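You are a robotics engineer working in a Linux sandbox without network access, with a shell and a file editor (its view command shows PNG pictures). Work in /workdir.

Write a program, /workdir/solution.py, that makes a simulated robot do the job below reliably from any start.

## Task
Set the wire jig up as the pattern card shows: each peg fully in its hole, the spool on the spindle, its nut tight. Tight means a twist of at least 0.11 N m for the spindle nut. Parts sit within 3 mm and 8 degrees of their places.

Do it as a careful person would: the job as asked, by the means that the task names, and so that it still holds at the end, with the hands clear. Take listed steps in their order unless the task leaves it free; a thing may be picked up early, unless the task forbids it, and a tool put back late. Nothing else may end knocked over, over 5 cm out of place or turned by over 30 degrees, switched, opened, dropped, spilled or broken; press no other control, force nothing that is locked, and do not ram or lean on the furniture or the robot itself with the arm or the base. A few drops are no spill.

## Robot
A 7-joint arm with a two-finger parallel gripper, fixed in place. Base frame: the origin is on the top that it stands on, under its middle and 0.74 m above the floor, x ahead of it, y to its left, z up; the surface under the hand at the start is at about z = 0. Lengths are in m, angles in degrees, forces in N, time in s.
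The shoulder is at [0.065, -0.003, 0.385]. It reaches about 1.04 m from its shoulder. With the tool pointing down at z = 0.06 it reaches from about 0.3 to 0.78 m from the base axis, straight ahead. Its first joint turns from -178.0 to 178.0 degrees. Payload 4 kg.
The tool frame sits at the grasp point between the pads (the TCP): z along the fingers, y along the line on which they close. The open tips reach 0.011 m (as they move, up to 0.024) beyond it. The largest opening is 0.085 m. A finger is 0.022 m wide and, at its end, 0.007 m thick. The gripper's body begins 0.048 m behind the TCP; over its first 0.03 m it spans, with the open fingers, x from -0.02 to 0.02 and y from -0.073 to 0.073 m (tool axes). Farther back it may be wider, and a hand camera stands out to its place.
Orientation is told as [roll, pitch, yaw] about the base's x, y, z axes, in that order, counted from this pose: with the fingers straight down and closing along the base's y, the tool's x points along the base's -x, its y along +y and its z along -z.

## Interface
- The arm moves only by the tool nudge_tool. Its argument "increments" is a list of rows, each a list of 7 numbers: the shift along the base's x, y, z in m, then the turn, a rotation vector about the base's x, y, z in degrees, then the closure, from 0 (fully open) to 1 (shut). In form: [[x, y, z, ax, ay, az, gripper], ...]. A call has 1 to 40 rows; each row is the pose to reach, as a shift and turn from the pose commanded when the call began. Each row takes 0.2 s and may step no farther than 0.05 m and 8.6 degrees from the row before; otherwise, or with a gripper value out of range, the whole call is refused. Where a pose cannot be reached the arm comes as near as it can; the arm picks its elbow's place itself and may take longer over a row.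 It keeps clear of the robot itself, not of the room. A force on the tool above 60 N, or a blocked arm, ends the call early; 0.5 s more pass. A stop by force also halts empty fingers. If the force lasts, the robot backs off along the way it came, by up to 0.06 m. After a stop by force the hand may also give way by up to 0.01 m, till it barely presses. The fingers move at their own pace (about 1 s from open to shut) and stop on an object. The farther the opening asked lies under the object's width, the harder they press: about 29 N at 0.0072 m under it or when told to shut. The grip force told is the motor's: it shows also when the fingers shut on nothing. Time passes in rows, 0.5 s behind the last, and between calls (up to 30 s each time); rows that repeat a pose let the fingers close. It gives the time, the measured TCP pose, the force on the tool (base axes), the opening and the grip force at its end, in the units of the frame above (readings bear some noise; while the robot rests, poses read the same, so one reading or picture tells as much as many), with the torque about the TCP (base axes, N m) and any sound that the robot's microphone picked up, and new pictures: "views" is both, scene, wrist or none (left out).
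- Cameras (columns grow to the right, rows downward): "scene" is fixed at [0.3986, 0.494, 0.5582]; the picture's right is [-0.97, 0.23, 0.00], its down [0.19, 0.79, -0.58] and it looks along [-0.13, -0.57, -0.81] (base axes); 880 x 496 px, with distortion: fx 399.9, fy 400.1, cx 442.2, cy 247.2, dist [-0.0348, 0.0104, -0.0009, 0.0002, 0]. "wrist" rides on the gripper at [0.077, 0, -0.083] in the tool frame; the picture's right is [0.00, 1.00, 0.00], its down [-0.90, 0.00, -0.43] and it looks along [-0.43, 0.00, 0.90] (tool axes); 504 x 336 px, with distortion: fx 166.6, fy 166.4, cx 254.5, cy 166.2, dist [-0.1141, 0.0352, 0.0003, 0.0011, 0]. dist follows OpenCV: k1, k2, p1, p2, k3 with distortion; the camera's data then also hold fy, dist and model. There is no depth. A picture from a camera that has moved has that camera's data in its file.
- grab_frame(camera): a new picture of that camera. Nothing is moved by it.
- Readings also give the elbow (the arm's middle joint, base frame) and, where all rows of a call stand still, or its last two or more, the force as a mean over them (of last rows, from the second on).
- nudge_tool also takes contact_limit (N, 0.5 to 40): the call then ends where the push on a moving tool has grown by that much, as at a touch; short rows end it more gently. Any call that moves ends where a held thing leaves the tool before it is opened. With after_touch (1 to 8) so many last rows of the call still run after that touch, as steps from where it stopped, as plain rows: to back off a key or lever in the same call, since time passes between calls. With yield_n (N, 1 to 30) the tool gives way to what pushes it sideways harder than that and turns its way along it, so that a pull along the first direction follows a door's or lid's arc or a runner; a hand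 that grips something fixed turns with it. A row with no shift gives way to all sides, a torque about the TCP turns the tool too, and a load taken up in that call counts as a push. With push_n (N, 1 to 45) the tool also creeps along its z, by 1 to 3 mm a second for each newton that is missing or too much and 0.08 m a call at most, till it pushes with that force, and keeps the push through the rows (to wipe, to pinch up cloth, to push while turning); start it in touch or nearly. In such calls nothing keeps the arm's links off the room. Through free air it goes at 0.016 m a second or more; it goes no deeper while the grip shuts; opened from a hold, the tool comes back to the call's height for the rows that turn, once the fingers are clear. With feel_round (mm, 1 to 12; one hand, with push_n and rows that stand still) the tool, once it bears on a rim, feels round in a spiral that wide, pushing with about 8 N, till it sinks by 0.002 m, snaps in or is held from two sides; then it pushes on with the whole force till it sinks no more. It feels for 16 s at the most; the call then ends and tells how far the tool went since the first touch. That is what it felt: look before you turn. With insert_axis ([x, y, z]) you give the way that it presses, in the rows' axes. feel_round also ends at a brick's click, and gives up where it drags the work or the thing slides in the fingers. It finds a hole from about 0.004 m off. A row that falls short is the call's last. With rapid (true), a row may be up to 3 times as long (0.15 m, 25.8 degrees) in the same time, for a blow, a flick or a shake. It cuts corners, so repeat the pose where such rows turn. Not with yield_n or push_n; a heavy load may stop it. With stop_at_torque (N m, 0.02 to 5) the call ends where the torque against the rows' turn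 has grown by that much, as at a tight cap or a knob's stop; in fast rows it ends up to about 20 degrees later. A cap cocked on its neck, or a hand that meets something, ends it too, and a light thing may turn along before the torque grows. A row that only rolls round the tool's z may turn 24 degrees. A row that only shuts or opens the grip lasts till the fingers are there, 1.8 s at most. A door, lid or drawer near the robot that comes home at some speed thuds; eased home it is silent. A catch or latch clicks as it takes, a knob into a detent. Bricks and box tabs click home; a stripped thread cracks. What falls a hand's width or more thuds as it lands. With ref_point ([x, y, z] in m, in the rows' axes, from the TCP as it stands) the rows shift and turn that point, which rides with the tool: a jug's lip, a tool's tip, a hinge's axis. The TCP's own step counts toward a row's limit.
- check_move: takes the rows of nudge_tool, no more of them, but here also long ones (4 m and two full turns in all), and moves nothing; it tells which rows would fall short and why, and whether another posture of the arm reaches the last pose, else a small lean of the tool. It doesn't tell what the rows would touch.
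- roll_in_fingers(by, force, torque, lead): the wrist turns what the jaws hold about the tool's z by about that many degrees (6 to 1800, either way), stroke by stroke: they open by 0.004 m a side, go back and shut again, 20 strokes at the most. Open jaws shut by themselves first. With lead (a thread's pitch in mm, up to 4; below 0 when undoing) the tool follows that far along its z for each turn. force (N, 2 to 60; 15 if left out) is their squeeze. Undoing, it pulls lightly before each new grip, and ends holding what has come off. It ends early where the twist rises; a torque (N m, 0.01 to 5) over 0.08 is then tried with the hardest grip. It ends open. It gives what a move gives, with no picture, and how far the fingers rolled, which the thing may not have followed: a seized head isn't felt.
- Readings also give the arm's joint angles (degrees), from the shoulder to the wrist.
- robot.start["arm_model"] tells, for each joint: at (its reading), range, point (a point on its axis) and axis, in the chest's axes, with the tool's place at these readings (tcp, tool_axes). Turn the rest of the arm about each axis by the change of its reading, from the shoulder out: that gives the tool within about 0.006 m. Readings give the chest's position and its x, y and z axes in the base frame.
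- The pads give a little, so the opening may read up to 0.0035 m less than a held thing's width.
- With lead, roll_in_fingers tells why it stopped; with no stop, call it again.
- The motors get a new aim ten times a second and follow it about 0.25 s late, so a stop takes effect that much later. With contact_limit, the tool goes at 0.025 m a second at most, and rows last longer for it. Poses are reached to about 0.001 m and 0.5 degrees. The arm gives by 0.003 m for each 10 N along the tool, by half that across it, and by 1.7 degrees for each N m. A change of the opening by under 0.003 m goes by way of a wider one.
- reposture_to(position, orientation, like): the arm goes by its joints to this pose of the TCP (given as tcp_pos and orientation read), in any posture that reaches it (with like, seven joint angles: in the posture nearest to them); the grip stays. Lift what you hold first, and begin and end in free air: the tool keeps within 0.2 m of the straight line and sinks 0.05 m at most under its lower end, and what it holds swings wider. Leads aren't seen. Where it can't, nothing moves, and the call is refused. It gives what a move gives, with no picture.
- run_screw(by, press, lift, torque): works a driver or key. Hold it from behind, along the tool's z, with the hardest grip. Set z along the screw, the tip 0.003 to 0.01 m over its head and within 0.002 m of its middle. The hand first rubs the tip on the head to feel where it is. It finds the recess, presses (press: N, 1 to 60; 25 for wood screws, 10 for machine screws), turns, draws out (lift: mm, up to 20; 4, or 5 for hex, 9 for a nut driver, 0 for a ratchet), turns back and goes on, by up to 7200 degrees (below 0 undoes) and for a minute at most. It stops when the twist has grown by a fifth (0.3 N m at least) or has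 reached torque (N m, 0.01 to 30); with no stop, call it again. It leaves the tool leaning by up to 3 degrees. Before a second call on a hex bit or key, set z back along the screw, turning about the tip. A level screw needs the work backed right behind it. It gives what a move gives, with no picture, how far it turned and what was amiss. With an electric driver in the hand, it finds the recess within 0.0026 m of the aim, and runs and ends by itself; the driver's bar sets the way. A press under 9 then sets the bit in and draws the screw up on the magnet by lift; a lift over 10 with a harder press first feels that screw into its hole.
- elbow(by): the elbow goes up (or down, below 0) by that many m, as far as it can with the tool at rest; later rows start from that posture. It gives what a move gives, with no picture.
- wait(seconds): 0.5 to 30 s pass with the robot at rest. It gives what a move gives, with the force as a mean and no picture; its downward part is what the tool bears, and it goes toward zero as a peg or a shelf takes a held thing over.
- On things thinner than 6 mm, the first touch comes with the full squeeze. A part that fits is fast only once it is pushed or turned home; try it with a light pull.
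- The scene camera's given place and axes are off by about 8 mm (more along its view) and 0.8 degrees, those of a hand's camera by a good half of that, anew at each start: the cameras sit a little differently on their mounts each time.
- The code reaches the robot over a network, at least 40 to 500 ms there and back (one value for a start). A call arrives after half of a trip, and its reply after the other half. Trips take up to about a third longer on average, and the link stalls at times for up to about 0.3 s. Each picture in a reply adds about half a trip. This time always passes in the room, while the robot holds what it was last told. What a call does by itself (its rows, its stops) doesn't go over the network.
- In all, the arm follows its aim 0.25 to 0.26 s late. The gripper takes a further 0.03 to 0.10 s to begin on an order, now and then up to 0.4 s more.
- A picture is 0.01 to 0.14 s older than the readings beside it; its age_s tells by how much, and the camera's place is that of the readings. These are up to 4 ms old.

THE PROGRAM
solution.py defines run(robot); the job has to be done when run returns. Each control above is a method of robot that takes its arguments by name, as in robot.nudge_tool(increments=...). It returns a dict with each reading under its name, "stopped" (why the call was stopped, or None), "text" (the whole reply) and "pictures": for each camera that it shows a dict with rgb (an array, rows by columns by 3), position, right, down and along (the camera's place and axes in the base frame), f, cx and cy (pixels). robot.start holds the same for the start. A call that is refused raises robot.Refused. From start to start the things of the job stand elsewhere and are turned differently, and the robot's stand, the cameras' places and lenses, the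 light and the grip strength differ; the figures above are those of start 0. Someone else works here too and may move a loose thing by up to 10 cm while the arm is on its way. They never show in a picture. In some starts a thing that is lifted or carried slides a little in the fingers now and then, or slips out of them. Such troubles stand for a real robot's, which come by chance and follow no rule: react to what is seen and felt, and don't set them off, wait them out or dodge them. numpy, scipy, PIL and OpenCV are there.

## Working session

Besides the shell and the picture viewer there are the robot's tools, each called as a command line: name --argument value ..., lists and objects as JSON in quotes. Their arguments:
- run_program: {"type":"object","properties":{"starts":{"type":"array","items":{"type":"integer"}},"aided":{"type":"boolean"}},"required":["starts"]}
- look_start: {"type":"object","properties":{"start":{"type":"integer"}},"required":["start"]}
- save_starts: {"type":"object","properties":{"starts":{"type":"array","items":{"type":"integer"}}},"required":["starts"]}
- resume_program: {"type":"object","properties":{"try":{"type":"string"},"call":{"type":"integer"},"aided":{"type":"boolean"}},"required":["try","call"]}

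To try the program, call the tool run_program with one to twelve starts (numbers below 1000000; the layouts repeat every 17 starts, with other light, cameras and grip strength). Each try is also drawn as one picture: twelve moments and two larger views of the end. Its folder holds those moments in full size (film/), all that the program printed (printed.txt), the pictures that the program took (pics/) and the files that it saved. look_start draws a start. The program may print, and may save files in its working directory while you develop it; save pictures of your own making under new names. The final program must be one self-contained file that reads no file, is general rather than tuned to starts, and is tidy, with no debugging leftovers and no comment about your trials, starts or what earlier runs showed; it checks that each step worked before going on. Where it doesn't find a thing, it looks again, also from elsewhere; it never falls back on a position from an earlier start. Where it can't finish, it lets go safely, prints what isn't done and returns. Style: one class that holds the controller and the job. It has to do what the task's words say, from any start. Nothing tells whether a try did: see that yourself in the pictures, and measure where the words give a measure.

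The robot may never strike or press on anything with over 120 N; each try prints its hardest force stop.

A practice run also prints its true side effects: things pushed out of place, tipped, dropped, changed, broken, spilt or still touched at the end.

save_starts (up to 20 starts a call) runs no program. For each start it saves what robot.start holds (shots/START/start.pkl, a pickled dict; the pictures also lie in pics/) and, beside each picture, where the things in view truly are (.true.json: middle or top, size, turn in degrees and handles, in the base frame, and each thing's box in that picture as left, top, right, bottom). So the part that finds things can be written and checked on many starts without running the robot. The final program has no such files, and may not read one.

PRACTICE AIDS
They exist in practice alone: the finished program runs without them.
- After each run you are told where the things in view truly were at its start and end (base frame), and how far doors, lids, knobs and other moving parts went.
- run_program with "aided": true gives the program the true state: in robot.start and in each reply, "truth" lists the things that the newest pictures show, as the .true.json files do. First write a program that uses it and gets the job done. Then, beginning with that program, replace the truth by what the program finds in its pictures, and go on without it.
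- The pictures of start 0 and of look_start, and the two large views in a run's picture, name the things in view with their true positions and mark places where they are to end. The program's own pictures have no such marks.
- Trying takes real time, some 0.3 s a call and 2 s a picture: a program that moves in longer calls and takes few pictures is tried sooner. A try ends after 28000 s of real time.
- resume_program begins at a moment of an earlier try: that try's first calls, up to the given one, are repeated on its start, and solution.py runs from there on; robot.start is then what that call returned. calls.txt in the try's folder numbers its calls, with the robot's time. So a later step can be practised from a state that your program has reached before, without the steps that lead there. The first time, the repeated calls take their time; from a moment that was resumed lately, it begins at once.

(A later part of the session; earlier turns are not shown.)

```bash
cd /workdir && sed -n 1,430p solution.py
```

```text
"""Sets the wire jig up as its pattern card shows: pegs, spool and thumb nut.

The hand camera is calibrated on the jig's holes. Each part is measured from several sides just
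before it is picked, stood up in the hand if it lies or leans, and felt into its place.
Lengths are in m, angles in degrees, forces in N.
"""
from contextlib import suppress
from functools import lru_cache, partial
from itertools import chain, islice, product, takewhile
from types import SimpleNamespace as Record

import cv2
import numpy as np
from scipy import ndimage
from scipy.optimize import least_squares
from scipy.spatial.transform import Rotation

UP = np.array([0.0, 0.0, 1.0])
TOOL_DOWN = np.diag([-1.0, 1.0, -1.0])
WIDE = 0.0853                                   # the fingers' full opening
PAD_HALF, PAD_LENGTH = 0.011, 0.0375
LINK_RADIUS = 0.075                             # of the upper arm and forearm, with a margin
HIGH = 0.38                                     # a height at which the hand clears everything
ROUTE_HEIGHTS = (0.0, 0.10, 0.13, 0.17, 0.22, 0.28, 0.34)
CAMERA = np.array([0.077, 0.0, -0.083])         # the hand camera in the tool frame

# A part is a stack of rods (radius, from, to) along its axis, which points down once it is fitted.
PIN = (0.0023, 0.010, 0.021)
SHAPES = {
    "large former": [(0.014, -0.010, 0.010), PIN],
    "medium former": [(0.010, -0.010, 0.010), PIN],
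    "brass peg": [(0.006, -0.010, 0.010), PIN],
    "spool": [(0.027, -0.011, 0.011)],
    "nut": [(0.0125, -0.005, 0.005), (0.007, 0.005, 0.009)],
}
SIDE_GAP = 0.005                                # between each open finger and a part
SHOVE_GAP = 0.004                               # between the shut fingers and a part before they push it
PITCHES = sorted({sign * pitch for sign in (1, -1)                     # of a part between the pads
                  for pitch in (0, 10, 20, 30, 40, 45, 50, 55, 70, 90, 110, 125, 130, 135, 140, 150, 165, 180)})
WHITE, BLUE, BRASS = range(3)
PAINT = {"large former": WHITE, "spool": WHITE, "medium former": BLUE, "brass peg": BRASS, "nut": BRASS}
LIKELY = 0.36                                   # the score from which a sighting is taken for a part
ROUGH = 0.011                                   # the room kept round a part that is only sighted
PATIENCE, SEARCHES = 14, 7                      # setbacks, and searches, in a row before a part is put off
RIM = 12                                        # points compared along each edge of an outline
PEGS = ("large former", "medium former", "brass peg")

# The jig's frame: the middle hole on the plate's top, x from column A to G, y from row 7 to 1.
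CELLS = [(column, row) for column in range(7) for row in range(7)]
GRID = np.array([[column - 3, 3 - row, 0.0] for column, row in CELLS])
JIG_PITCH, PLATE_HALF, JIG_HEIGHT = 0.020, 0.080, 0.022
SPINDLE = np.array([0.115, 0.020, -0.012])      # its foot
SPINDLE_LENGTH = 0.036
SEATED = (-0.0075, 0.0025)                      # heights felt on a part that is home; the jig may rock
NUT_TORQUE, NUT_LEAD = 0.17, 0.001              # N m; m a turn

# The parts board's frame: its middle on the table, with the rails towards -x.
BOARD_HALF, BOARD_TOP, RAIL_TOP = np.array([0.290, 0.095]), 0.012, 0.026
WALLS = (0.68, 0.44)                            # the room's corner, in which the bench stands
RAILS = [((-0.277, y - 0.0115), (-0.107, y + 0.0115)) for y in (-0.052, 0.0, 0.052)]

# The card's frame: the middle dot of its drawing, x to the right, y up its face.
CARD_PITCH, CARD_LEAN, CARD_MIDDLE = 0.0318, 30.0, 0.1185
CARD_LOW, CARD_HIGH = np.array([-0.144, -0.132]), np.array([0.276, 0.167])


# ---------------------------------------------------------------- geometry

def dot(a, b):
    return np.einsum("...i,...i->...", a, b)[..., None]


def unit(v):
    return v / np.maximum(np.sqrt(dot(v, v)), 1e-12)


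def turn(vector):
    """The rotation matrix of a rotation vector."""
    return cv2.Rodrigues(np.radians(np.asarray(vector, float)))[0]


def turn_between(start, end):
    """The rotation vector that takes one orientation to another."""
    return Rotation.from_matrix(end @ np.swapaxes(start, -1, -2)).as_rotvec(degrees=True)


def angle(a, b):
    return np.degrees(np.arccos(np.clip(np.sum(unit(a) * unit(b), axis=-1), -1, 1)))


def axes_along(z):
    """Some right-handed axes whose third one is z."""
    x = unit(np.cross(np.where(np.abs(z[..., 2:]) < 0.9, UP, [1.0, 0, 0]), z))
    return np.stack([x, np.cross(z, x), z], axis=-1)


def frame(p, R):
    return Record(p=np.array(p, float), R=np.array(R, float))


def to_world(pose, points):
    return np.asarray(points) @ pose.R.T + pose.p


def to_local(pose, points):
    return (np.asarray(points) - pose.p) @ pose.R


def mesh(*ranges):
    """All combinations of the given coordinates, one point a row."""
    return np.stack(np.meshgrid(*ranges, indexing="ij"), axis=-1).reshape(-1, len(ranges))


def box(pose, low, high, margin=0.0):
    low, high = np.array(low), np.array(high)
    return Record(p=to_world(pose, (low + high) / 2), R=pose.R, half=(high - low) / 2, round=False,
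                  margin=margin)


def rod(origin, axis, radius, start, end, margin=0.0):
    return Record(p=origin + axis * (start + end) / 2, R=axes_along(axis), round=True, margin=margin,
                  half=np.array([radius, radius, (end - start) / 2]))


def width_of(kind):
    return 2 * SHAPES[kind][0][0]


def part_solids(part, margin=0.0):
    return [rod(part.p, part.axis, *piece, margin) for piece in SHAPES[part.kind]]


def gap_to(solid, points):
    """The signed distance of points from a box or rod."""
    local = solid.R.T @ (points.reshape(-1, 3) - solid.p).T
    if solid.round:
        local = np.stack([np.sqrt(local[0] ** 2 + local[1] ** 2), local[2]])
    excess = np.abs(local) - solid.half[-len(local):, None]
    gap = np.sqrt(np.sum(np.maximum(excess, 0) ** 2, axis=0)) + np.minimum(excess.max(axis=0), 0)
    return gap.reshape(points.shape[:-1])


def gap_to_any(solids, points):
    """The distance of points from the table or the nearest of the solids' margins."""
    return np.min([points[..., 2]] + [gap_to(solid, points) - solid.margin for solid in solids], axis=0)


def clearance(points, solids, far=0.03):
    """The least distance, up to `far`, of a set of points from the table and the solids' margins."""
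    low, high = points.min(axis=0), points.max(axis=0)
    least = min(far, low[2])
    for solid in solids:
        extent = np.abs(solid.R) @ solid.half + max(least + solid.margin, 0)
        if np.all(solid.p + extent > low) and np.all(solid.p - extent < high):
            least = min(least, gap_to(solid, points).min() - solid.margin)
    return least


def hidden(eye, points, solids):
    """Which points lie behind one of the boxes as seen from eye."""
    blocked = np.zeros(points.shape[:-1], bool)
    for solid in solids:
        start = to_local(solid, eye)
        step = to_local(solid, points) - start + 1e-12
        a, b = (-solid.half - start) / step, (solid.half - start) / step
        enter, leave = np.minimum(a, b).max(axis=-1), np.maximum(a, b).min(axis=-1)
        blocked |= (enter < leave) & (enter < 0.995) & (leave > 0)
    return blocked


def raised(pose, shift):
    return frame(pose.p + shift, pose.R)


def swung(pose, pivot, degrees, sunk=0.0):
    """A pose turned clockwise about a pivot's z axis, and lowered along it."""
    R = turn(-degrees * pivot.R[:, 2])
    return frame(pivot.p + R @ (pose.p - pivot.p) - pivot.R[:, 2] * sunk, R @ pose.R)


def rows_needed(start, end, step=0.042, twist=7.2):
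    return max(np.linalg.norm(end.p - start.p) / step, np.linalg.norm(turn_between(start.R, end.R)) / twist, 1e-6)


def between(start, end, *limits):
    """Evenly spaced poses after start and up to end, no farther apart than the limits."""
    count, twist = np.ceil(rows_needed(start, end, *limits)), turn_between(start.R, end.R)
    return [frame(start.p + (end.p - start.p) * k, turn(twist * k) @ start.R) for k in np.arange(1, count + 1) / count]


def skin(low, high, spacing):
    """Points on the faces of an axis-parallel box."""
    points = mesh(*[np.linspace(a, b, int(np.ceil((b - a) / spacing)) + 1) for a, b in zip(low, high)])
    return points[np.any(np.isclose(points, low) | np.isclose(points, high), axis=1)]


def tube(radius, start, end, spacing):
    """Points on the side of a rod along z."""
    around = np.linspace(0, 2 * np.pi, max(8, int(2 * np.pi * radius / spacing)), endpoint=False)
    a, z = mesh(around, np.linspace(start, end, int((end - start) / spacing) + 2)).T
    return np.c_[radius * np.cos(a), radius * np.sin(a), z]


def part_points(part):
    points = np.vstack([tube(*piece, 0.004) for piece in SHAPES[part.kind]])
    return to_world(frame(part.p, axes_along(part.axis)), points)


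def fingertip(opening):
    """How far the tips reach beyond the TCP: the fingers swing on links."""
    return np.sqrt(0.057 ** 2 - (opening / 2 - 0.005) ** 2) - 0.0328


@lru_cache(maxsize=None)
def hand_pieces(opening):
    """Convex pieces of the fingers and of the rest of the hand, as points in the tool frame."""
    tip, y = fingertip(opening), opening / 2
    finger = [skin((-PAD_HALF, y, tip - PAD_LENGTH), (PAD_HALF, y + 0.007, tip), 0.0037),
              skin((-0.008, y + 0.007, tip - PAD_LENGTH), (0.008, y + 0.013, tip - 0.005), 0.006),
              skin((-0.015, y, tip - 0.056), (0.015, y + 0.028, tip - 0.038), 0.008),
              skin((-0.019, y / 2 + 0.003, tip - 0.078), (0.019, min(y + 0.044, 0.074), tip - 0.054), 0.01)]
    body = [skin((-0.020, -0.074, -0.100), (0.020, 0.074, -0.050), 0.012),
            skin((0.062, -0.016, -0.118), (0.095, 0.016, -0.082), 0.009),
            skin((-0.057, -0.016, -0.125), (-0.030, 0.016, -0.084), 0.009),
            skin((0.030, -0.048, -0.172), (0.082, 0.048, -0.136), 0.018),
            tube(0.039, -0.200, -0.100, 0.016), tube(0.052, -0.360, -0.215, 0.03)]
    return finger + [piece * [1, -1, 1] for piece in finger], body


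@lru_cache(maxsize=None)
def hand_points(opening):
    fingers, body = hand_pieces(opening)
    return np.vstack(fingers), np.vstack(body)


def jig_solids(jig):
    foot = to_world(jig, SPINDLE)
    return [box(jig, (-PLATE_HALF, -PLATE_HALF, -0.012), (PLATE_HALF, PLATE_HALF, 0)),
            box(jig, (-0.083, -0.083, -JIG_HEIGHT), (0.150, 0.083, -0.012)),
            rod(foot, jig.R[:, 2], 0.0045, 0, SPINDLE_LENGTH)]


def board_solids(board):
    return [box(board, (*-BOARD_HALF, 0), (*BOARD_HALF, BOARD_TOP))] + [
        box(board, (*low, BOARD_TOP), (*high, RAIL_TOP)) for low, high in RAILS]


def wall_solids(board):
    return [box(board, (WALLS[0], -2, -1), (2, 2, 2)), box(board, (-2, WALLS[1], -1), (2, 2, 2))]


def card_solid(card):
    return box(card, (*CARD_LOW, -0.2), (*CARD_HIGH, 0), margin=0.004)


def stand_solids():
    base = frame(np.zeros(3), np.eye(3))
    return [box(base, (-0.09, -0.145, 0), (0.13, 0.22, 0.105), margin=0.01),
            rod(np.array([0.06, 0, 0]), UP, 0.05, 0, 0.45, margin=0.02),
            rod(np.array([-0.055, 0.15, 0]), UP, 0.03, 0, 1.0, margin=0.02)]


# ---------------------------------------------------------------- cameras

def make_view(picture, mount=np.zeros(9), opening=None):
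    """A picture with its camera model. `mount` corrects the camera's place, turn and lens."""
    u, _, vt = np.linalg.svd(np.array([picture["right"], picture["down"], picture["along"]]).T)
    view = Record(rgb=np.asarray(picture["rgb"], np.float32), told=frame(picture["position"], u @ vt),
                  lens=np.array([picture["f"], picture.get("fy", picture["f"]), picture["cx"], picture["cy"]]),
                  dist=np.array(picture.get("dist", np.zeros(5)), float), opening=opening, maps={})
    remount(view, mount)
    view.free = np.ones(view.rgb.shape[:2], np.float32)
    if opening is not None:
        view.free -= hand_mask(view, round(opening, 3))
    return view


def remount(view, mount):
    view.p, view.R = to_world(view.told, mount[:3]), view.told.R @ turn(mount[3:6])
    view.focal, view.centre = view.lens[:2] * (1 + mount[6]), view.lens[2:] + mount[7:9]
    return view


def project(view, points):
    """The pixels at which points appear; those far out of sight land far outside the picture."""
    p, R = view.p.astype(points.dtype), view.R.astype(points.dtype)
    x, y, depth = R.T @ (points.reshape(-1, 3) - p).T
    x, y = (np.clip(across / np.maximum(depth, 1e-4), -5, 5) for across in (x, y))
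    k1, k2, p1, p2, k3, fx, fy, cx, cy = np.r_[view.dist, view.focal, view.centre].tolist()
    r2 = x * x + y * y
    k = 1 + r2 * (k1 + r2 * (k2 + r2 * k3)) + 2 * (p1 * y + p2 * x)
    return np.stack([(x * k + p2 * r2) * fx + cx, (y * k + p1 * r2) * fy + cy], axis=-1).reshape(*points.shape[:-1], 2)


def hand_mask(view, opening):
    """Where the hand covers its own camera's picture, with a margin."""
    tilt = np.radians(25.5)
    mounted = np.array([[0, -np.cos(tilt), -np.sin(tilt)], [1, 0, 0], [0, -np.sin(tilt), np.cos(tilt)]])
    camera = Record(p=CAMERA, R=mounted, dist=view.dist, focal=view.lens[:2], centre=view.lens[2:])
    shift = to_local(view.told, view.p)
    camera.p, camera.R = CAMERA + mounted @ shift, mounted @ view.told.R.T @ view.R
    fingers, body = hand_pieces(opening)
    mask = np.zeros(view.rgb.shape[:2], np.uint8)
    for piece in fingers + body[:1]:
        pixels = np.clip(project(camera, piece), -2000, 2000).astype(np.int32)
        cv2.fillConvexPoly(mask, cv2.convexHull(pixels), 1)
    return cv2.dilate(mask, np.ones((7, 7), np.uint8))


def sample(image, pixels):
    """An image's values at any array of pixel positions; zero outside of it."""
    flat = pixels.reshape(-1, 2).astype(np.float32)
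    padded = np.vstack([flat, np.zeros((-len(flat) % 512, 2), np.float32)]).reshape(-1, 512, 2)
    values = cv2.remap(image, padded, None, cv2.INTER_LINEAR, borderMode=cv2.BORDER_CONSTANT)
    return values.reshape(-1, *image.shape[2:])[:len(flat)].reshape(*pixels.shape[:-1], *image.shape[2:])


def sheet(pose, low, high, step):
    """A grid of points in a frame's x-y plane, indexed [x, y]."""
    x, y = (np.arange(a, b + step / 2, step) for a, b in zip(low, high))
    return to_world(pose, mesh(x, y, [0.0])).reshape(len(x), len(y), 3)


# ---------------------------------------------------------------- finding the fixed things

def ramp(values, low, high):
    return np.clip((values - low) / (high - low), 0, 1).astype(np.float32)


def tones(view):
    """Each pixel's log brightness, its green against red, and its green against blue."""
    if "tones" not in view.maps:
        red, green, blue = np.moveaxis(np.log(cv2.GaussianBlur(view.rgb, (0, 0), 0.6) + 4), 2, 0)
        view.maps["tones"] = np.dstack([green, green - red, green - blue])
    return view.maps["tones"]


def overlay(views, points, measure, solids=()):
    """The mean of a measure of the pictures at points in space, and how many pictures show each."""
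    total = count = np.zeros(points.shape[:-1], np.float32)
    for view in views:
        pixels = project(view, points)
        seen = sample(view.free, pixels) * ~hidden(view.p, points, solids)
        total, count = total + seen * sample(measure(view), pixels), count + seen
    return (total / np.maximum(count, 0.5)).astype(np.float32), count


def best_placing(layers, pose, points, size, turns):
    """Slides and turns stencils over maps of a frame's sheet; gives the best score and its frame."""
    step = np.linalg.norm(points[1, 0] - points[0, 0])
    span = np.arange(-int(size / step), int(size / step) + 1, dtype=np.float32) * step
    offsets = mesh(span, span).reshape(len(span), len(span), 2)
    best = -np.inf, None
    for spin in (turn(degrees * UP) for degrees in turns):
        local = offsets @ spin[:2, :2].astype(np.float32)
        score = sum(cv2.filter2D(values, -1, stencil(local).astype(np.float32), borderType=cv2.BORDER_CONSTANT)
                    for values, stencil in layers) * step ** 2
        if score.max() > best[0]:
            best = score.max(), frame(points[np.unravel_index(score.argmax(), score.shape)], pose.R @ spin)
    return best


def inside(points, low, high, blur=0.003):
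    """One within a rectangle and zero outside of it, with a soft edge."""
    (left, front), (right, back), x, y = low, high, points[..., 0], points[..., 1]
    depth = np.minimum(np.minimum(x - left, right - x), np.minimum(y - front, back - y))
    return ramp(depth, -blur / 2, blur / 2)


def felt(view):
    """One on the board's green felt, a little below zero on wood."""
    _, against_red, against_blue = np.moveaxis(tones(view), 2, 0)
    return (ramp(against_red, 0.08, 0.2) * ramp(against_blue, -0.05, 0.05)
            - 0.3 * ramp(-against_red, -0.03, 0.05) * ramp(against_blue, 0.2, 0.3))


def find_board(views, near=None):
    """The parts board's frame, from anywhere on the bench or close to an earlier guess; or None."""
    def stencil(points):
        rails = sum(inside(points, low, high) for low, high in RAILS)
        return 2 * (inside(points, 0.003 - BOARD_HALF, BOARD_HALF - 0.003) - rails) - inside(
            points, -0.03 - BOARD_HALF, BOARD_HALF + 0.03)

    searches = [(0.002, 0.35, np.arange(-3, 3.1, 0.3))]
    if near is None:
        near, searches = frame([0.45, 0, 0], np.eye(3)), [(0.008, 0.8, range(0, 360, 3))] + searches
    near = frame(near.p + UP * BOARD_TOP, near.R)
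    for step, size, turns in searches:
        points = sheet(near, (-size, -size), (size, size), step)
        score, near = best_placing([(overlay(views, points, felt)[0], stencil)], near, points, 0.345, turns)
    return frame(near.p * [1, 1, 0], near.R) if score > 0.025 else None


def neutral(view):
    """One on white, grey and black; zero on wood, felt, brass and blue."""
    _, against_red, against_blue = np.moveaxis(tones(view), 2, 0)
    return ramp(-np.abs(against_red + 0.02), -0.2, -0.12) * ramp(-np.abs(against_blue - 0.05), -0.25, -0.17)


def dots(brightness, step, size):
    """How much darker than all around them the spots of up to the given size are, in a rectified map."""
    width = int(size / step) | 1
    closed = cv2.morphologyEx(brightness, cv2.MORPH_CLOSE, cv2.getStructuringElement(cv2.MORPH_ELLIPSE, (width, width)))
    return closed - brightness


def lattice(points, pitch, blur):
    """A stencil of seven by seven dots, with a ring around each that cancels it."""
    nearest = np.clip(np.round(points[..., :2] / pitch), -3, 3) * pitch
    spread = np.sum((points[..., :2] - nearest) ** 2, axis=-1) / (2 * blur ** 2)
    return np.exp(-spread) - 0.25 * np.exp(-spread / 4)


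def measure_dots(view, pose, pitch, size, solids=()):
    """The lattice places (in the pose's frame) whose dots show plainly, and the pixels of their middles."""
    step = pitch / 40
    around = sheet(frame(np.zeros(3), np.eye(3)), (-14 * step,) * 2, (14 * step,) * 2, step)
    radius = np.linalg.norm(around, axis=-1)
    places, pixels = [], []
    for place in GRID * pitch:
        middle = place
        for _ in range(3):
            patch = project(view, to_world(pose, middle + around))
            level = sample(tones(view)[..., 0], patch)
            rim = (radius > 1.15 * size) & (radius < 1.45 * size)
            slope = np.linalg.lstsq(np.c_[around[rim][:, :2], np.ones(rim.sum())], level[rim], rcond=None)[0]
            dark = around[..., :2] @ slope[:2] + slope[2] - level
            depth = dark[radius < size].max()
            weight = np.maximum(dark - 0.3 * depth, 0) * (radius < 1.15 * size) + 1e-9
            middle = middle + np.tensordot(weight, around, 2) / weight.sum()
```

```bash
cd /workdir && sed -n 431,860p solution.py
```

```text
        shown = sample(view.free, patch).min() > 0.99 and not hidden(view.p, to_world(pose, middle), solids)
        if shown and depth > 0.12 and dark[rim].std() < 0.2 * depth and np.linalg.norm(middle - place) < 0.3 * pitch:
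            places.append(place)
            pixels.append(project(view, to_world(pose, middle)))
    return np.array(places).reshape(-1, 3), np.array(pixels).reshape(-1, 2)


def nudged(pose, change):
    return frame(to_world(pose, change[:3]), pose.R @ turn(change[3:6]))


def fit_dots(sightings, pose, mount=None):
    """Fits a frame, and the camera's mount if one is given, to (view, places, pixels) sightings.

    Returns the frame, the mount and each sighting's median miss in pixels.
    """
    scale = np.array([1e-3] * 3 + [0.3] * 3 + [1e-3] * 3 + [0.3] * 3 + [0.003, 0.5, 0.5])

    def misses(x):
        x = x * scale[:len(x)]
        return [project(view if mount is None else remount(view, x[6:]), to_world(nudged(pose, x), places)) - pixels
                for view, places, pixels in sightings]

    start = np.zeros(6) if mount is None else np.r_[np.zeros(6), mount] / scale
    x = least_squares(lambda x: np.r_[np.vstack(misses(x)).ravel(), 0.03 * x[6:], 0.01 * x[:6]], start,
                      loss="soft_l1", f_scale=0.3).x
    errors = [np.median(np.linalg.norm(miss, axis=1)) for miss in misses(x)]
    x *= scale[:len(x)]
    return nudged(pose, x), x[6:], errors


def find_jig(view, near, reach, turns, solids=()):
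    """The jig's frame and the sighting of its holes in one picture, searching round a guess; or None."""
    def plate(points):
        return 2 * inside(points, -half, half) - inside(points, -half - 0.015, half + 0.015)

    def tab(points):
        return inside(points, (0.085, -0.07), (0.14, 0.07))

    pose, half = near, np.full(2, PLATE_HALF)
    for step, span, spins in ((0.004, reach, turns), (0.0015, 0.025, np.arange(-5, 5.1, 1))):
        points = sheet(pose, (-0.16 - span,) * 2, (0.16 + span,) * 2, step)
        grey, seen = overlay([view], points, neutral, solids)
        level = sample(tones(view)[..., 0], project(view, points))
        light = ramp(level - np.median(tones(view)[..., 0][view.free > 0]), -0.75, -0.55)
        layers = [(grey * light - 0.5 * (1 - grey * light) * seen.astype(np.float32), plate), (grey * (1 - light), tab)]
        if step < 0.002:
            holes = np.minimum(dots(level, step, 0.011), 0.4) * cv2.erode(seen.astype(np.float32), np.ones((7, 7)))
            layers.append((150 * holes, lambda local: lattice(local, JIG_PITCH, 0.0022)))
        pose = best_placing(layers, pose, points, 0.175, spins)[1]
    for _ in range(2):
        sighting = (view, *measure_dots(view, pose, JIG_PITCH, 0.0045, solids))
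        if len(sighting[1]) < 14:
            return None
        pose, _, errors = fit_dots([sighting], pose)
    return (pose, sighting) if errors[0] < 0.5 and angle(pose.R[:, 2], UP) < 20 else None


def card_frame(board, x, y, yaw):
    return frame(to_world(board, [x, y, CARD_MIDDLE]), board.R @ turn(yaw * UP) @ turn([90 - CARD_LEAN, 0, 0]))


def panel_edges(view, card):
    """How much lighter the paper is than the drawing's grey panel, across the panel's two sides."""
    pairs = mesh([3.35, -3.35, 3.76, -3.76], np.arange(-2.5, 3), [0.0]).reshape(2, 2, -1, 3) * CARD_PITCH
    pixels = project(view, to_world(card, pairs))
    panel, paper = sample(tones(view)[..., 0], pixels)
    return np.median((paper - panel) * (sample(view.free, pixels).min(axis=0) > 0.99), axis=1)


def find_card(view, board):
    """The frame of the card, which leans behind the board, from the dots of its drawing; or None."""
    level = tones(view)[..., 0]
    ring = [np.roll(level, (round(4 * np.sin(a)), round(4 * np.cos(a))), (0, 1)) for a in np.arange(12) * np.pi / 6]
    spots = cv2.GaussianBlur(np.clip(np.min(ring, axis=0) - level, 0, 0.3) * view.free, (0, 0), 1.2)
    shifts, best = np.arange(-0.22, 0.12, 0.003), (-1, None)
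    for y, yaw in product(np.arange(0.14, 0.33, 0.003), np.arange(-24, 25, 1.5)):
        poses = card_frame(board, 0, y, yaw)
        points = to_world(poses, GRID * CARD_PITCH) + shifts[:, None, None] * board.R[:, 0]
        score = np.sqrt(sample(spots, project(view, points))).sum(axis=1)
        best = max(best, (score.max(), (shifts[score.argmax()], y, yaw)))
    pose = card_frame(board, *best[1])
    for _ in range(2):
        sighting = (view, *measure_dots(view, pose, CARD_PITCH, 0.0065))
        if len(sighting[1]) < 18:
            return None
        pose, _, errors = fit_dots([sighting], pose)
        pose = max((raised(pose, pose.R[:, 0] * columns * CARD_PITCH) for columns in (0, -1, 1)),
                   key=lambda card: panel_edges(view, card).clip(-0.05, 0.05).sum())
    standing = abs(angle(pose.R[:, 1], UP) - CARD_LEAN) < 6 and abs(pose.p[2] - CARD_MIDDLE) < 0.014
    return pose if errors[0] < 0.5 and standing and panel_edges(view, pose).min() > 0.02 else None


def read_card(view, card):
    """The kind of peg that the drawing's discs ask for in each cell, or None if it isn't all legible."""
    def pixels(places, offsets):
        return project(view, to_world(card, places[:, None] + offsets))

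    places = GRID * CARD_PITCH
    rings, middles = (pixels(places, tube(radius, 0, 0, 0.003)) for radius in (0.009, 0.001))
    if sample(view.free, rings).min() < 0.99:
        return None
    panel = np.median(sample(tones(view), pixels(places, np.array([[0.5, 0.5, 0]]) * CARD_PITCH)), axis=0)
    inners, outers = (np.median(sample(tones(view), at), axis=1) - panel for at in (middles, rings))
    pattern = {}
    for cell, inner, outer in zip(CELLS, inners, outers):
        if inner[2] < -0.3:
            pattern[cell] = "medium former"
        elif inner[2] > 0.3 and outer[2] > 0.12:
            pattern[cell] = "brass peg"
        elif inner[0] > outer[0] - 0.07:
            pattern[cell] = "large former"
    large = np.array([cell for cell, kind in pattern.items() if kind == "large former"]).reshape(-1, 2)
    crowded = any(np.any(np.abs(large - cell).sum(axis=1) == 1) for cell in pattern)
    return pattern if pattern and not crowded else None


# ---------------------------------------------------------------- finding the loose parts

def paints(view):
    """How white, blue, brassy and steely each pixel is, judged against the bench's wood."""
    if "paints" not in view.maps:
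        tone = tones(view)
        woody = (np.abs(tone[..., 2] - 0.43) < 0.17) & (np.abs(tone[..., 1] + 0.12) < 0.14) & (view.free > 0)
        wood = np.median(tone[woody], axis=0) if woody.sum() > 500 else np.array([5.1, -0.12, 0.43])
        light, against_red, against_blue = np.moveaxis(tone - wood, 2, 0)
        blue = ramp(-against_blue, 0.55, 0.8)
        steel = ramp(-against_blue, 0.08, 0.22) * ramp(-against_red, -0.36, -0.26) * (1 - blue)
        white = (steel * ramp(against_blue, -0.65, -0.5) * ramp(light, -1.2, -0.8)
                 * (1 - cv2.dilate(blue, np.ones((5, 5)))))
        view.maps["paints"] = np.dstack([white, blue, ramp(against_blue, 0.08, 0.3) * ramp(light, -2.0, -1.0), steel])
    return view.maps["paints"]


def sight_lines(view, every):
    """The direction in which every so manieth pixel looks."""
    height, width = view.free.shape
    pixels = mesh(np.arange(0.0, height, every), np.arange(0.0, width, every))[:, ::-1] + (every - 1) / 2
    flat = cv2.undistortPoints(((pixels - view.centre) / view.focal)[:, None], np.eye(3), view.dist)[:, 0]
    return unit(np.c_[flat, np.ones(len(flat))] @ view.R.T).reshape(-(-height // every), -1, 3)


def backdrop_free(view, solids):
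    """One where the picture shows neither the hand nor one of the solids."""
    rays = sight_lines(view, 2)
    covered = hidden(view.p, view.p + rays * view.p[2] / np.maximum(-rays[..., 2:], 0.1), solids).astype(np.uint8)
    covered = cv2.dilate(covered, np.ones((3, 3), np.uint8))
    return view.free * (1 - cv2.resize(covered, view.free.shape[::-1], interpolation=cv2.INTER_NEAREST))


def disc_mean(values, radius):
    span = np.arange(-int(radius) - 1, int(radius) + 2)
    disc = ramp(radius - np.hypot(*np.meshgrid(span, span)), -0.5, 0.5)
    return cv2.filter2D(values, -1, disc / disc.sum())


def spot_parts(views, pose, low, high, backdrops, blockers, kinds=SHAPES):
    """Rough sightings of parts over a patch of the bench, by the colours on which the pictures agree."""
    step, heights = 0.002, np.arange(0.006, 0.042, 0.004)
    ground = sheet(pose, low, high, step)
    images = [np.dstack([paints(view)[..., :3], np.ones_like(view.free)]) * backdrop_free(view, backdrops)[..., None]
              for view in views]
    scores = {kind: [] for kind in kinds}
    for height in heights:
        points = ground + UP * height
        weights = [np.minimum(0.09 / dot(points - view.p, points - view.p), 2).astype(np.float32) for view in views]
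        total = sum(sample(image, project(view, points)) * weight
                    for view, image, weight in zip(views, images, weights))
        colours = total[..., :3] / (total[..., 3:] + 0.3)
        vacant = np.all([gap_to(solid, points) > 0.002 for solid in blockers], axis=0)
        for kind, layers in scores.items():
            radius, paint = SHAPES[kind][0][0] / step, np.ascontiguousarray(colours[..., PAINT[kind]])
            near, far = radius + 1.5, radius + 4.5
            around = (disc_mean(paint, far) * far ** 2 - disc_mean(paint, near) * near ** 2) / (far ** 2 - near ** 2)
            layers.append((disc_mean(paint, radius * 0.95) - 1.4 * around) * vacant)
    sightings, found = [], []
    for kind, score in scores.items():
        best, level = np.max(score, axis=0), np.argmax(score, axis=0)
        peaks = np.argwhere((best == ndimage.maximum_filter(best, 5)) & (best > 0.22))
        sightings += [Record(kind=kind, p=ground[x, y] + UP * heights[level[x, y]], axis=-UP, margin=ROUGH,
                             score=best[x, y]) for x, y in peaks]
    for part in sorted(sightings, key=lambda part: -part.score):
        radius = SHAPES[part.kind][0][0]
        discs = [project(view, to_world(frame(part.p, axes_along(unit(part.p - view.p))), tube(radius, 0, 0, 0.002)))
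                 for view in views]
        left = sum(sample(image, 0.6 * disc + 0.4 * disc.mean(axis=0)).mean(axis=0)
                   for image, disc in zip(images, discs))
        if left[PAINT[part.kind]] > 0.2 * (left[3] + 0.3) and not any(overlap(part, other) for other in found):
            found.append(part)
            for image, disc in zip(images, discs):
                grown = np.clip(disc + (disc - disc.mean(axis=0)) * 0.006 / radius, -999, 1999).astype(np.int32)
                claimed = cv2.fillConvexPoly(np.zeros(image.shape[:2], np.uint8), grown, 1)
                image[claimed > 0, :3] = 0
    return found


def covered_places(sightings, jig, screens):
    """Places on the jig where something seems to hide the plate's holes or the dark base, the plainest first."""
    span, holes, votes, found = np.arange(-0.076, 0.077, 0.004), GRID * JIG_PITCH, 0, []
    places, ends = to_world(jig, mesh(span, span, [0.012])), to_world(jig, holes)
    for view, shown, _ in sightings:
        due = (sample(view.free, project(view, ends)) > 0.99) & ~hidden(view.p, ends, screens)
        plain = np.linalg.norm(holes[:, None] - shown, axis=2).min(axis=1) < 0.001
        misses = np.linalg.norm(np.cross(places[:, None] - view.p, unit(ends - view.p)), axis=2)
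        votes = votes + ramp(-misses, -0.017, -0.011) @ (due * np.where(plain, -1.5, 1)) / len(sightings)
    base = sheet(raised(jig, -0.012 * UP), (0.09, -0.076), (0.142, 0.076), 0.004)
    light, count = overlay([view for view, _, _ in sightings], base, lambda view: tones(view)[..., 0], screens)
    light = disc_mean(np.maximum(light - np.percentile(np.where(count > 0, light, 9), 20), 0), 2.5)
    places, votes = np.vstack([places, base.reshape(-1, 3) + 0.012 * UP]), np.r_[votes, light.ravel()]
    while len(found) < 6 and votes.max() > 0.25:
        found.append(places[votes.argmax()])
        votes = np.where(np.linalg.norm(places - found[-1], axis=1) < 0.02, 0, votes)
    return found


def overlap(part, other):
    """Whether two rough sightings claim the same place on the bench."""
    return np.linalg.norm((part.p - other.p)[:2]) < 0.4 * (width_of(part.kind) + width_of(other.kind)) + 0.002


def clash(part, other):
    """Whether two measured parts would take up the same room."""
    return min(gap_to(part_solids(a)[0], b.p) for a, b in ((part, other), (other, part))) < 0.003


def outline(piece, eye, middles, axes):
    """A rod's edges as seen from eye, for many poses: points, outward normals and lengths.

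    They come as the near face's far rim, its near rim, the far face's near rim, and the two sides.
    """
    radius, start, end = piece
    middles, half = (middles + axes * (start + end) / 2)[:, None], (end - start) / 2
    ray = unit(middles - eye)
    away = axes[:, None] * np.sign(dot(ray, axes[:, None]) + 1e-12)
    side = unit(np.cross(away, ray + 1e-9))
    back, arc = np.cross(side, away), np.float32((np.arange(RIM) + 0.5) * np.pi / RIM)[:, None]
    rim = np.cos(arc) * side + np.sin(arc) * back
    normal = np.cross(np.cos(arc) * back - np.sin(arc) * side, ray)
    length = np.sqrt(dot(normal, normal))[..., 0] * radius * np.pi / RIM
    normal = unit(normal) * np.sign(dot(normal, rim))
    flank = np.resize(np.float32([1, -1]), (RIM, 1)) * side
    height = arc * 2 / np.pi - 1
    points = [radius * rim - half * away, -radius * rim - half * away, half * away - radius * rim,
              radius * flank + half * height * away]
    lengths = [length] * 3 + [np.broadcast_to(dot(ray, back)[..., 0] * 4 * half / RIM, length.shape)]
    return (middles[:, None] + np.stack(points, axis=1), np.stack([normal, -normal, -normal, flank], axis=1),
            np.stack(lengths, axis=1))


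def likeness(kind, views, middles, axes):
    """How well each of many poses of a part explains the edges and colours in the pictures."""
    head, total = SHAPES[kind][0], 0.0
    framed = np.float32([1, 1, 1, 0] if kind == "spool" else [1, 0, 1, 1])[:, None]
    sharp = np.float32([1, 1, 1, 0] if kind == "spool" else [1, 0.6, 1, 1])[:, None]
    middles, axes = np.float32(middles), np.float32(axes)
    for view in views:
        def edges(piece):
            points, normals, lengths = outline(piece, np.float32(view.p), middles, axes)
            pixels = project(view, points)
            outward = project(view, points + 0.0008 * normals) - pixels
            step = sample(view.cues, pixels - outward) - sample(view.cues, pixels + outward)
            change = np.sqrt(dot(step[..., :3], step[..., :3]))[..., 0]
            return points, pixels, outward, lengths * sample(view.free, pixels), change, step[..., 3]

        _, pixels, outward, lengths, change, colour = edges(head)
        inner, faint = sample(view.paint, pixels - 3 * outward), sample(view.faint, pixels)
        edge = change / (change + 0.25 - 0.19 * faint * inner)
        colour += inner - sample(view.paint, pixels + 3 * outward)
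        colour = colour * sample(view.plain, pixels) + (inner - 0.6) * faint
        score = np.sum(lengths * (sharp * (edge - 0.15) + 0.4 * framed * colour), axis=(1, 2))
        for piece in SHAPES[kind][1:]:
            points, pixels, outward, lengths, change, _ = edges(piece)
            edge = change / (change + 0.25)
            ray = unit(points - np.float32(view.p))
            beyond, slope = dot(points - middles[:, None, None], axes[:, None, None]), dot(ray, axes[:, None, None])
            underside = (middles + axes * head[2])[:, None, None]
            crossing = points - ray * (beyond - head[2]) / np.maximum(slope, 1e-3) - underside
            shown = np.where(slope > 0, ramp(np.sqrt(dot(crossing, crossing)) - head[0], 0, 0.001), 1)[..., 0]
            shown *= ~hidden(view.p, middles + axes * (piece[1] + piece[2]) / 2, view.screens)[:, None, None]
            if piece is PIN:
                lit = ramp(axes[:, 2], -0.4, -0.1)[:, None, None]
                edge -= 0.6 * lit * (1 - sample(view.steel, pixels - 2 * outward))
            score += np.sum((lengths * shown * (edge - 0.2))[:, [0, 2, 3]], axis=(1, 2))
        total = total + score
    return total / (len(views) * (2 * np.pi * head[0] + 2 * (head[2] - head[1])))


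def resting_gap(kind, middles, axes, supports):
    """How far each of many poses of a part hovers over (or, below zero, sinks into) what could bear it."""
    rims = np.vstack([tube(radius, start, end, max(radius / 2, 0.005)) for radius, start, end in SHAPES[kind]])
    points = middles[:, None] + rims @ np.swapaxes(axes_along(axes), 1, 2)
    return gap_to_any(supports, points).min(axis=1)


def climb(score, middles, axes, shifts, tilts, rounds, keep, random):
    """Improves many poses by shrinking random steps, dropping the worse ones as it goes."""
    values = score(middles, axes)
    for k in range(rounds):
        order = np.argsort(-values)[:max(keep, int(len(values) * 0.8))]
        middles, axes, values = middles[order], axes[order], values[order]
        tries, shrink = max(2, 160 // len(values)), 0.07 ** (k / rounds)
        shape = 2, tries, len(values)
        noise = random.normal(size=(*shape, 3)) * random.uniform(0, 1.5, (*shape, 1)) * shrink
        moved, turned = middles + noise[0] * shifts, unit(axes + noise[1] * tilts)
        trial = score(moved.reshape(-1, 3), turned.reshape(-1, 3)).reshape(tries, -1)
        pick = trial.argmax(axis=0), np.arange(len(values))
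        better = (trial[pick] > values)[:, None]
        middles, axes = np.where(better, moved[pick], middles), np.where(better, turned[pick], axes)
        values = np.maximum(values, trial[pick])
    return values.max(), middles[values.argmax()], axes[values.argmax()]


def prepare(views, kind, backdrops, screens):
    """Readies pictures for a kind of part. Against a backdrop, a white part shows by faint edges alone."""
    for view in views:
        view.paint, view.steel = paints(view)[..., PAINT[kind]].copy(), paints(view)[..., 3].copy()
        view.cues = np.dstack([tones(view) * np.float32([0.6, 1.2, 1.0]), view.paint])
        view.plain, view.screens = backdrop_free(view, backdrops), screens
        view.faint = (view.free - view.plain) * (PAINT[kind] == WHITE)


def label_side(middle, axis, views):
    """Above zero if the spool's pink label is on the face that the axis points to, else below."""
    radius, _, half = SHAPES["spool"][0]
    vote = 0.0
    for view in views:
        facing = axis @ unit(view.p - middle)
        face = frame(middle + axis * half * np.sign(facing), axes_along(axis))
        rings = [project(view, to_world(face, tube(share * radius, 0, 0, 0.002))) for share in (0.45, 0.82)]
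        label, rim = (np.median(sample(tones(view)[..., 1], ring)) for ring in rings)
        vote += facing * abs(facing) * (rim - label - 0.08) * sample(view.free, np.vstack(rings)).mean() ** 4
    return vote


def fit_part(guess, views, supports, backdrops, jig, spread=0.003):
    """A part's pose from close pictures. It is taken to stand, lie flat or sit in a hole where that fits as well."""
    kind, random = guess.kind, np.random.default_rng(0)
    supports = [solid for solid in supports if gap_to(solid, guess.p) < 0.045]
    prepare(views, kind, backdrops, [solid for solid in supports if not solid.round])

    def score(middles, axes):
        gap = resting_gap(kind, middles, axes, supports)
        return likeness(kind, views, middles, axes) - 40 * np.maximum(np.abs(gap) - 0.0015, 0)

    axes = unit(random.normal(size=(400, 3)))
    best = climb(score, guess.p + random.normal(size=axes.shape) * spread, axes, 0.003, 0.3, 24, 6, random)
    radius, top, bottom = SHAPES[kind][0][0], -SHAPES[kind][0][1], SHAPES[kind][-1][2]
    floors = {0.0} | {round(solid.p[2] + solid.half[2], 4)
                      for solid in supports if not solid.round and solid.R[2, 2] > 0.9999}
    level = np.array([1.0, 1.0, 0.0])
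    options = [best, climb(score, np.tile(best[1], (12, 1)), np.tile(-best[2], (12, 1)), 0.001, 0.1, 8, 3, random)]
    for floor, (height, axis) in product(floors, ((bottom, -UP), (top, UP), (radius, None))):
        if abs(floor + height - best[1][2]) < 0.008:
            middles = best[1] * level + UP * (floor + height) + random.normal(size=(24, 3)) * level * 0.002
            axes = unit(random.normal(size=(24, 3)) * level) if axis is None else np.tile(axis, (24, 1))
            value, *pose = climb(score, middles, axes, 0.002 * level, 0.3 * level * (axis is None), 12, 3, random)
            options.append((value * 1.08, *pose))
    seats = to_world(jig, GRID * JIG_PITCH + UP * top)
    seats = np.repeat(seats[np.linalg.norm(seats - best[1], axis=1) < 0.02], 6, axis=0)
    if kind in PEGS and len(seats):
        value, *pose = climb(partial(likeness, kind, views), seats, np.tile(-jig.R[:, 2], (len(seats), 1)),
                             0.0007, 0, 8, 3, random)
        options.append((value * 1.08, *pose))
    value, middle, axis = max(options, key=lambda option: option[0])
    if kind == "spool" and label_side(middle, axis, views) > 0:
        axis = -axis
    return Record(kind=kind, p=middle, axis=axis, margin=0.0015, score=value)


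def seen_at(part, views, backdrops):
    """How well pictures show a part at, or within a little of, its supposed pose."""
    prepare(views, part.kind, backdrops, [])
    middles = part.p + mesh(*[np.arange(-0.002, 0.0021, 0.001)] * 3)
    return likeness(part.kind, views, middles, np.tile(part.axis, (len(middles), 1))).max()


def slide_of(part, view, ways):
    """How far a held part has plainly slid in the fingers along one of the given directions."""
    view = Record(**{**vars(view), "free": np.ones_like(view.free)})
    prepare([view], part.kind, [], [])
    shifts = np.vstack([np.arange(-0.0015, 0.012, 0.0005)[:, None] * way for way in ways])
    scores = likeness(part.kind, [view], part.p + shifts, np.tile(part.axis, (len(shifts), 1)))
    plain = scores.max() > scores[np.linalg.norm(shifts, axis=1) < 0.0016].max() + 0.16
    return shifts[scores.argmax()] * plain


# ---------------------------------------------------------------- places and grips

def make_spot(name, kind, floor, entry=0.0, rest=0.0, spare=0.0, lean=60.5, tilt=0, **where):
    """A place for a part: a named slot on the jig, or a nameless one on the table.

    The part bears on the rim `entry` above its place and, once in, comes to rest `rest` above it. The
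    fingers have room down to `floor` below its middle, and may leave it `spare` short of home. The
    hand may `lean` so far. At a `tilt` of 0 the part stands, at 90 it lies, at 180 it is upside down.
    """
    return Record(name=name, kind=kind, floor=floor, entry=entry, rest=rest, spare=spare, lean=lean, tilt=tilt,
                  filled=False, tight=False, grip=None, **where)


def make_slots(pattern):
    """Where each part belongs, in the jig's frame and in the order of work."""
    cells = sorted(pattern, key=lambda cell: np.hypot(cell[0] - 3, cell[1] - 3))
    pegs = [make_spot(f"{pattern[column, row]} in {'ABCDEFG'[column]}{row + 1}", pattern[column, row], 0.010,
                      entry=0.011, spare=0.005, place=GRID[CELLS.index((column, row))] * JIG_PITCH + UP * 0.010)
            for column, row in cells]
    spool = make_spot("spool on the spindle", "spool", 0.011, entry=SPINDLE_LENGTH, place=SPINDLE + UP * 0.011)
    nut = make_spot("nut tight on the spindle", "nut", 0.0065, entry=0.0125, rest=0.0065, lean=20.5,
                    place=SPINDLE + UP * 0.0325)
    return pegs + [spool, nut]


def pitch_of(axis):
    """The angle by which an axis in the tool frame leans from the fingers towards the camera."""
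    return np.degrees(np.arctan2(axis[0], axis[2]))


def grip_for(part, R, skew=0.0):
    """A part as the fingers would hold it at an orientation, once they have turned it by `skew` on the table.

    They hold it by its sides or, if its axis lies along their closing line, by its ends.
    """
    axis, pieces = turn(skew * UP) @ part.axis @ R, SHAPES[part.kind]
    by_ends = abs(axis[1]) > 0.7
    axis = unit(axis * ([0, 1, 0] if by_ends else [1, 0, 1]))
    p = -axis * (pieces[0][1] + pieces[-1][2]) / 2 * by_ends
    span = np.abs((part_points(part) - part.p) @ R[:, 1] + p[1]).max()
    return Record(kind=part.kind, p=p, axis=axis, down=-UP @ R, by_ends=by_ends, opening=2 * (span + SIDE_GAP),
                  width=pieces[-1][2] - pieces[0][1] if by_ends else width_of(part.kind))
```

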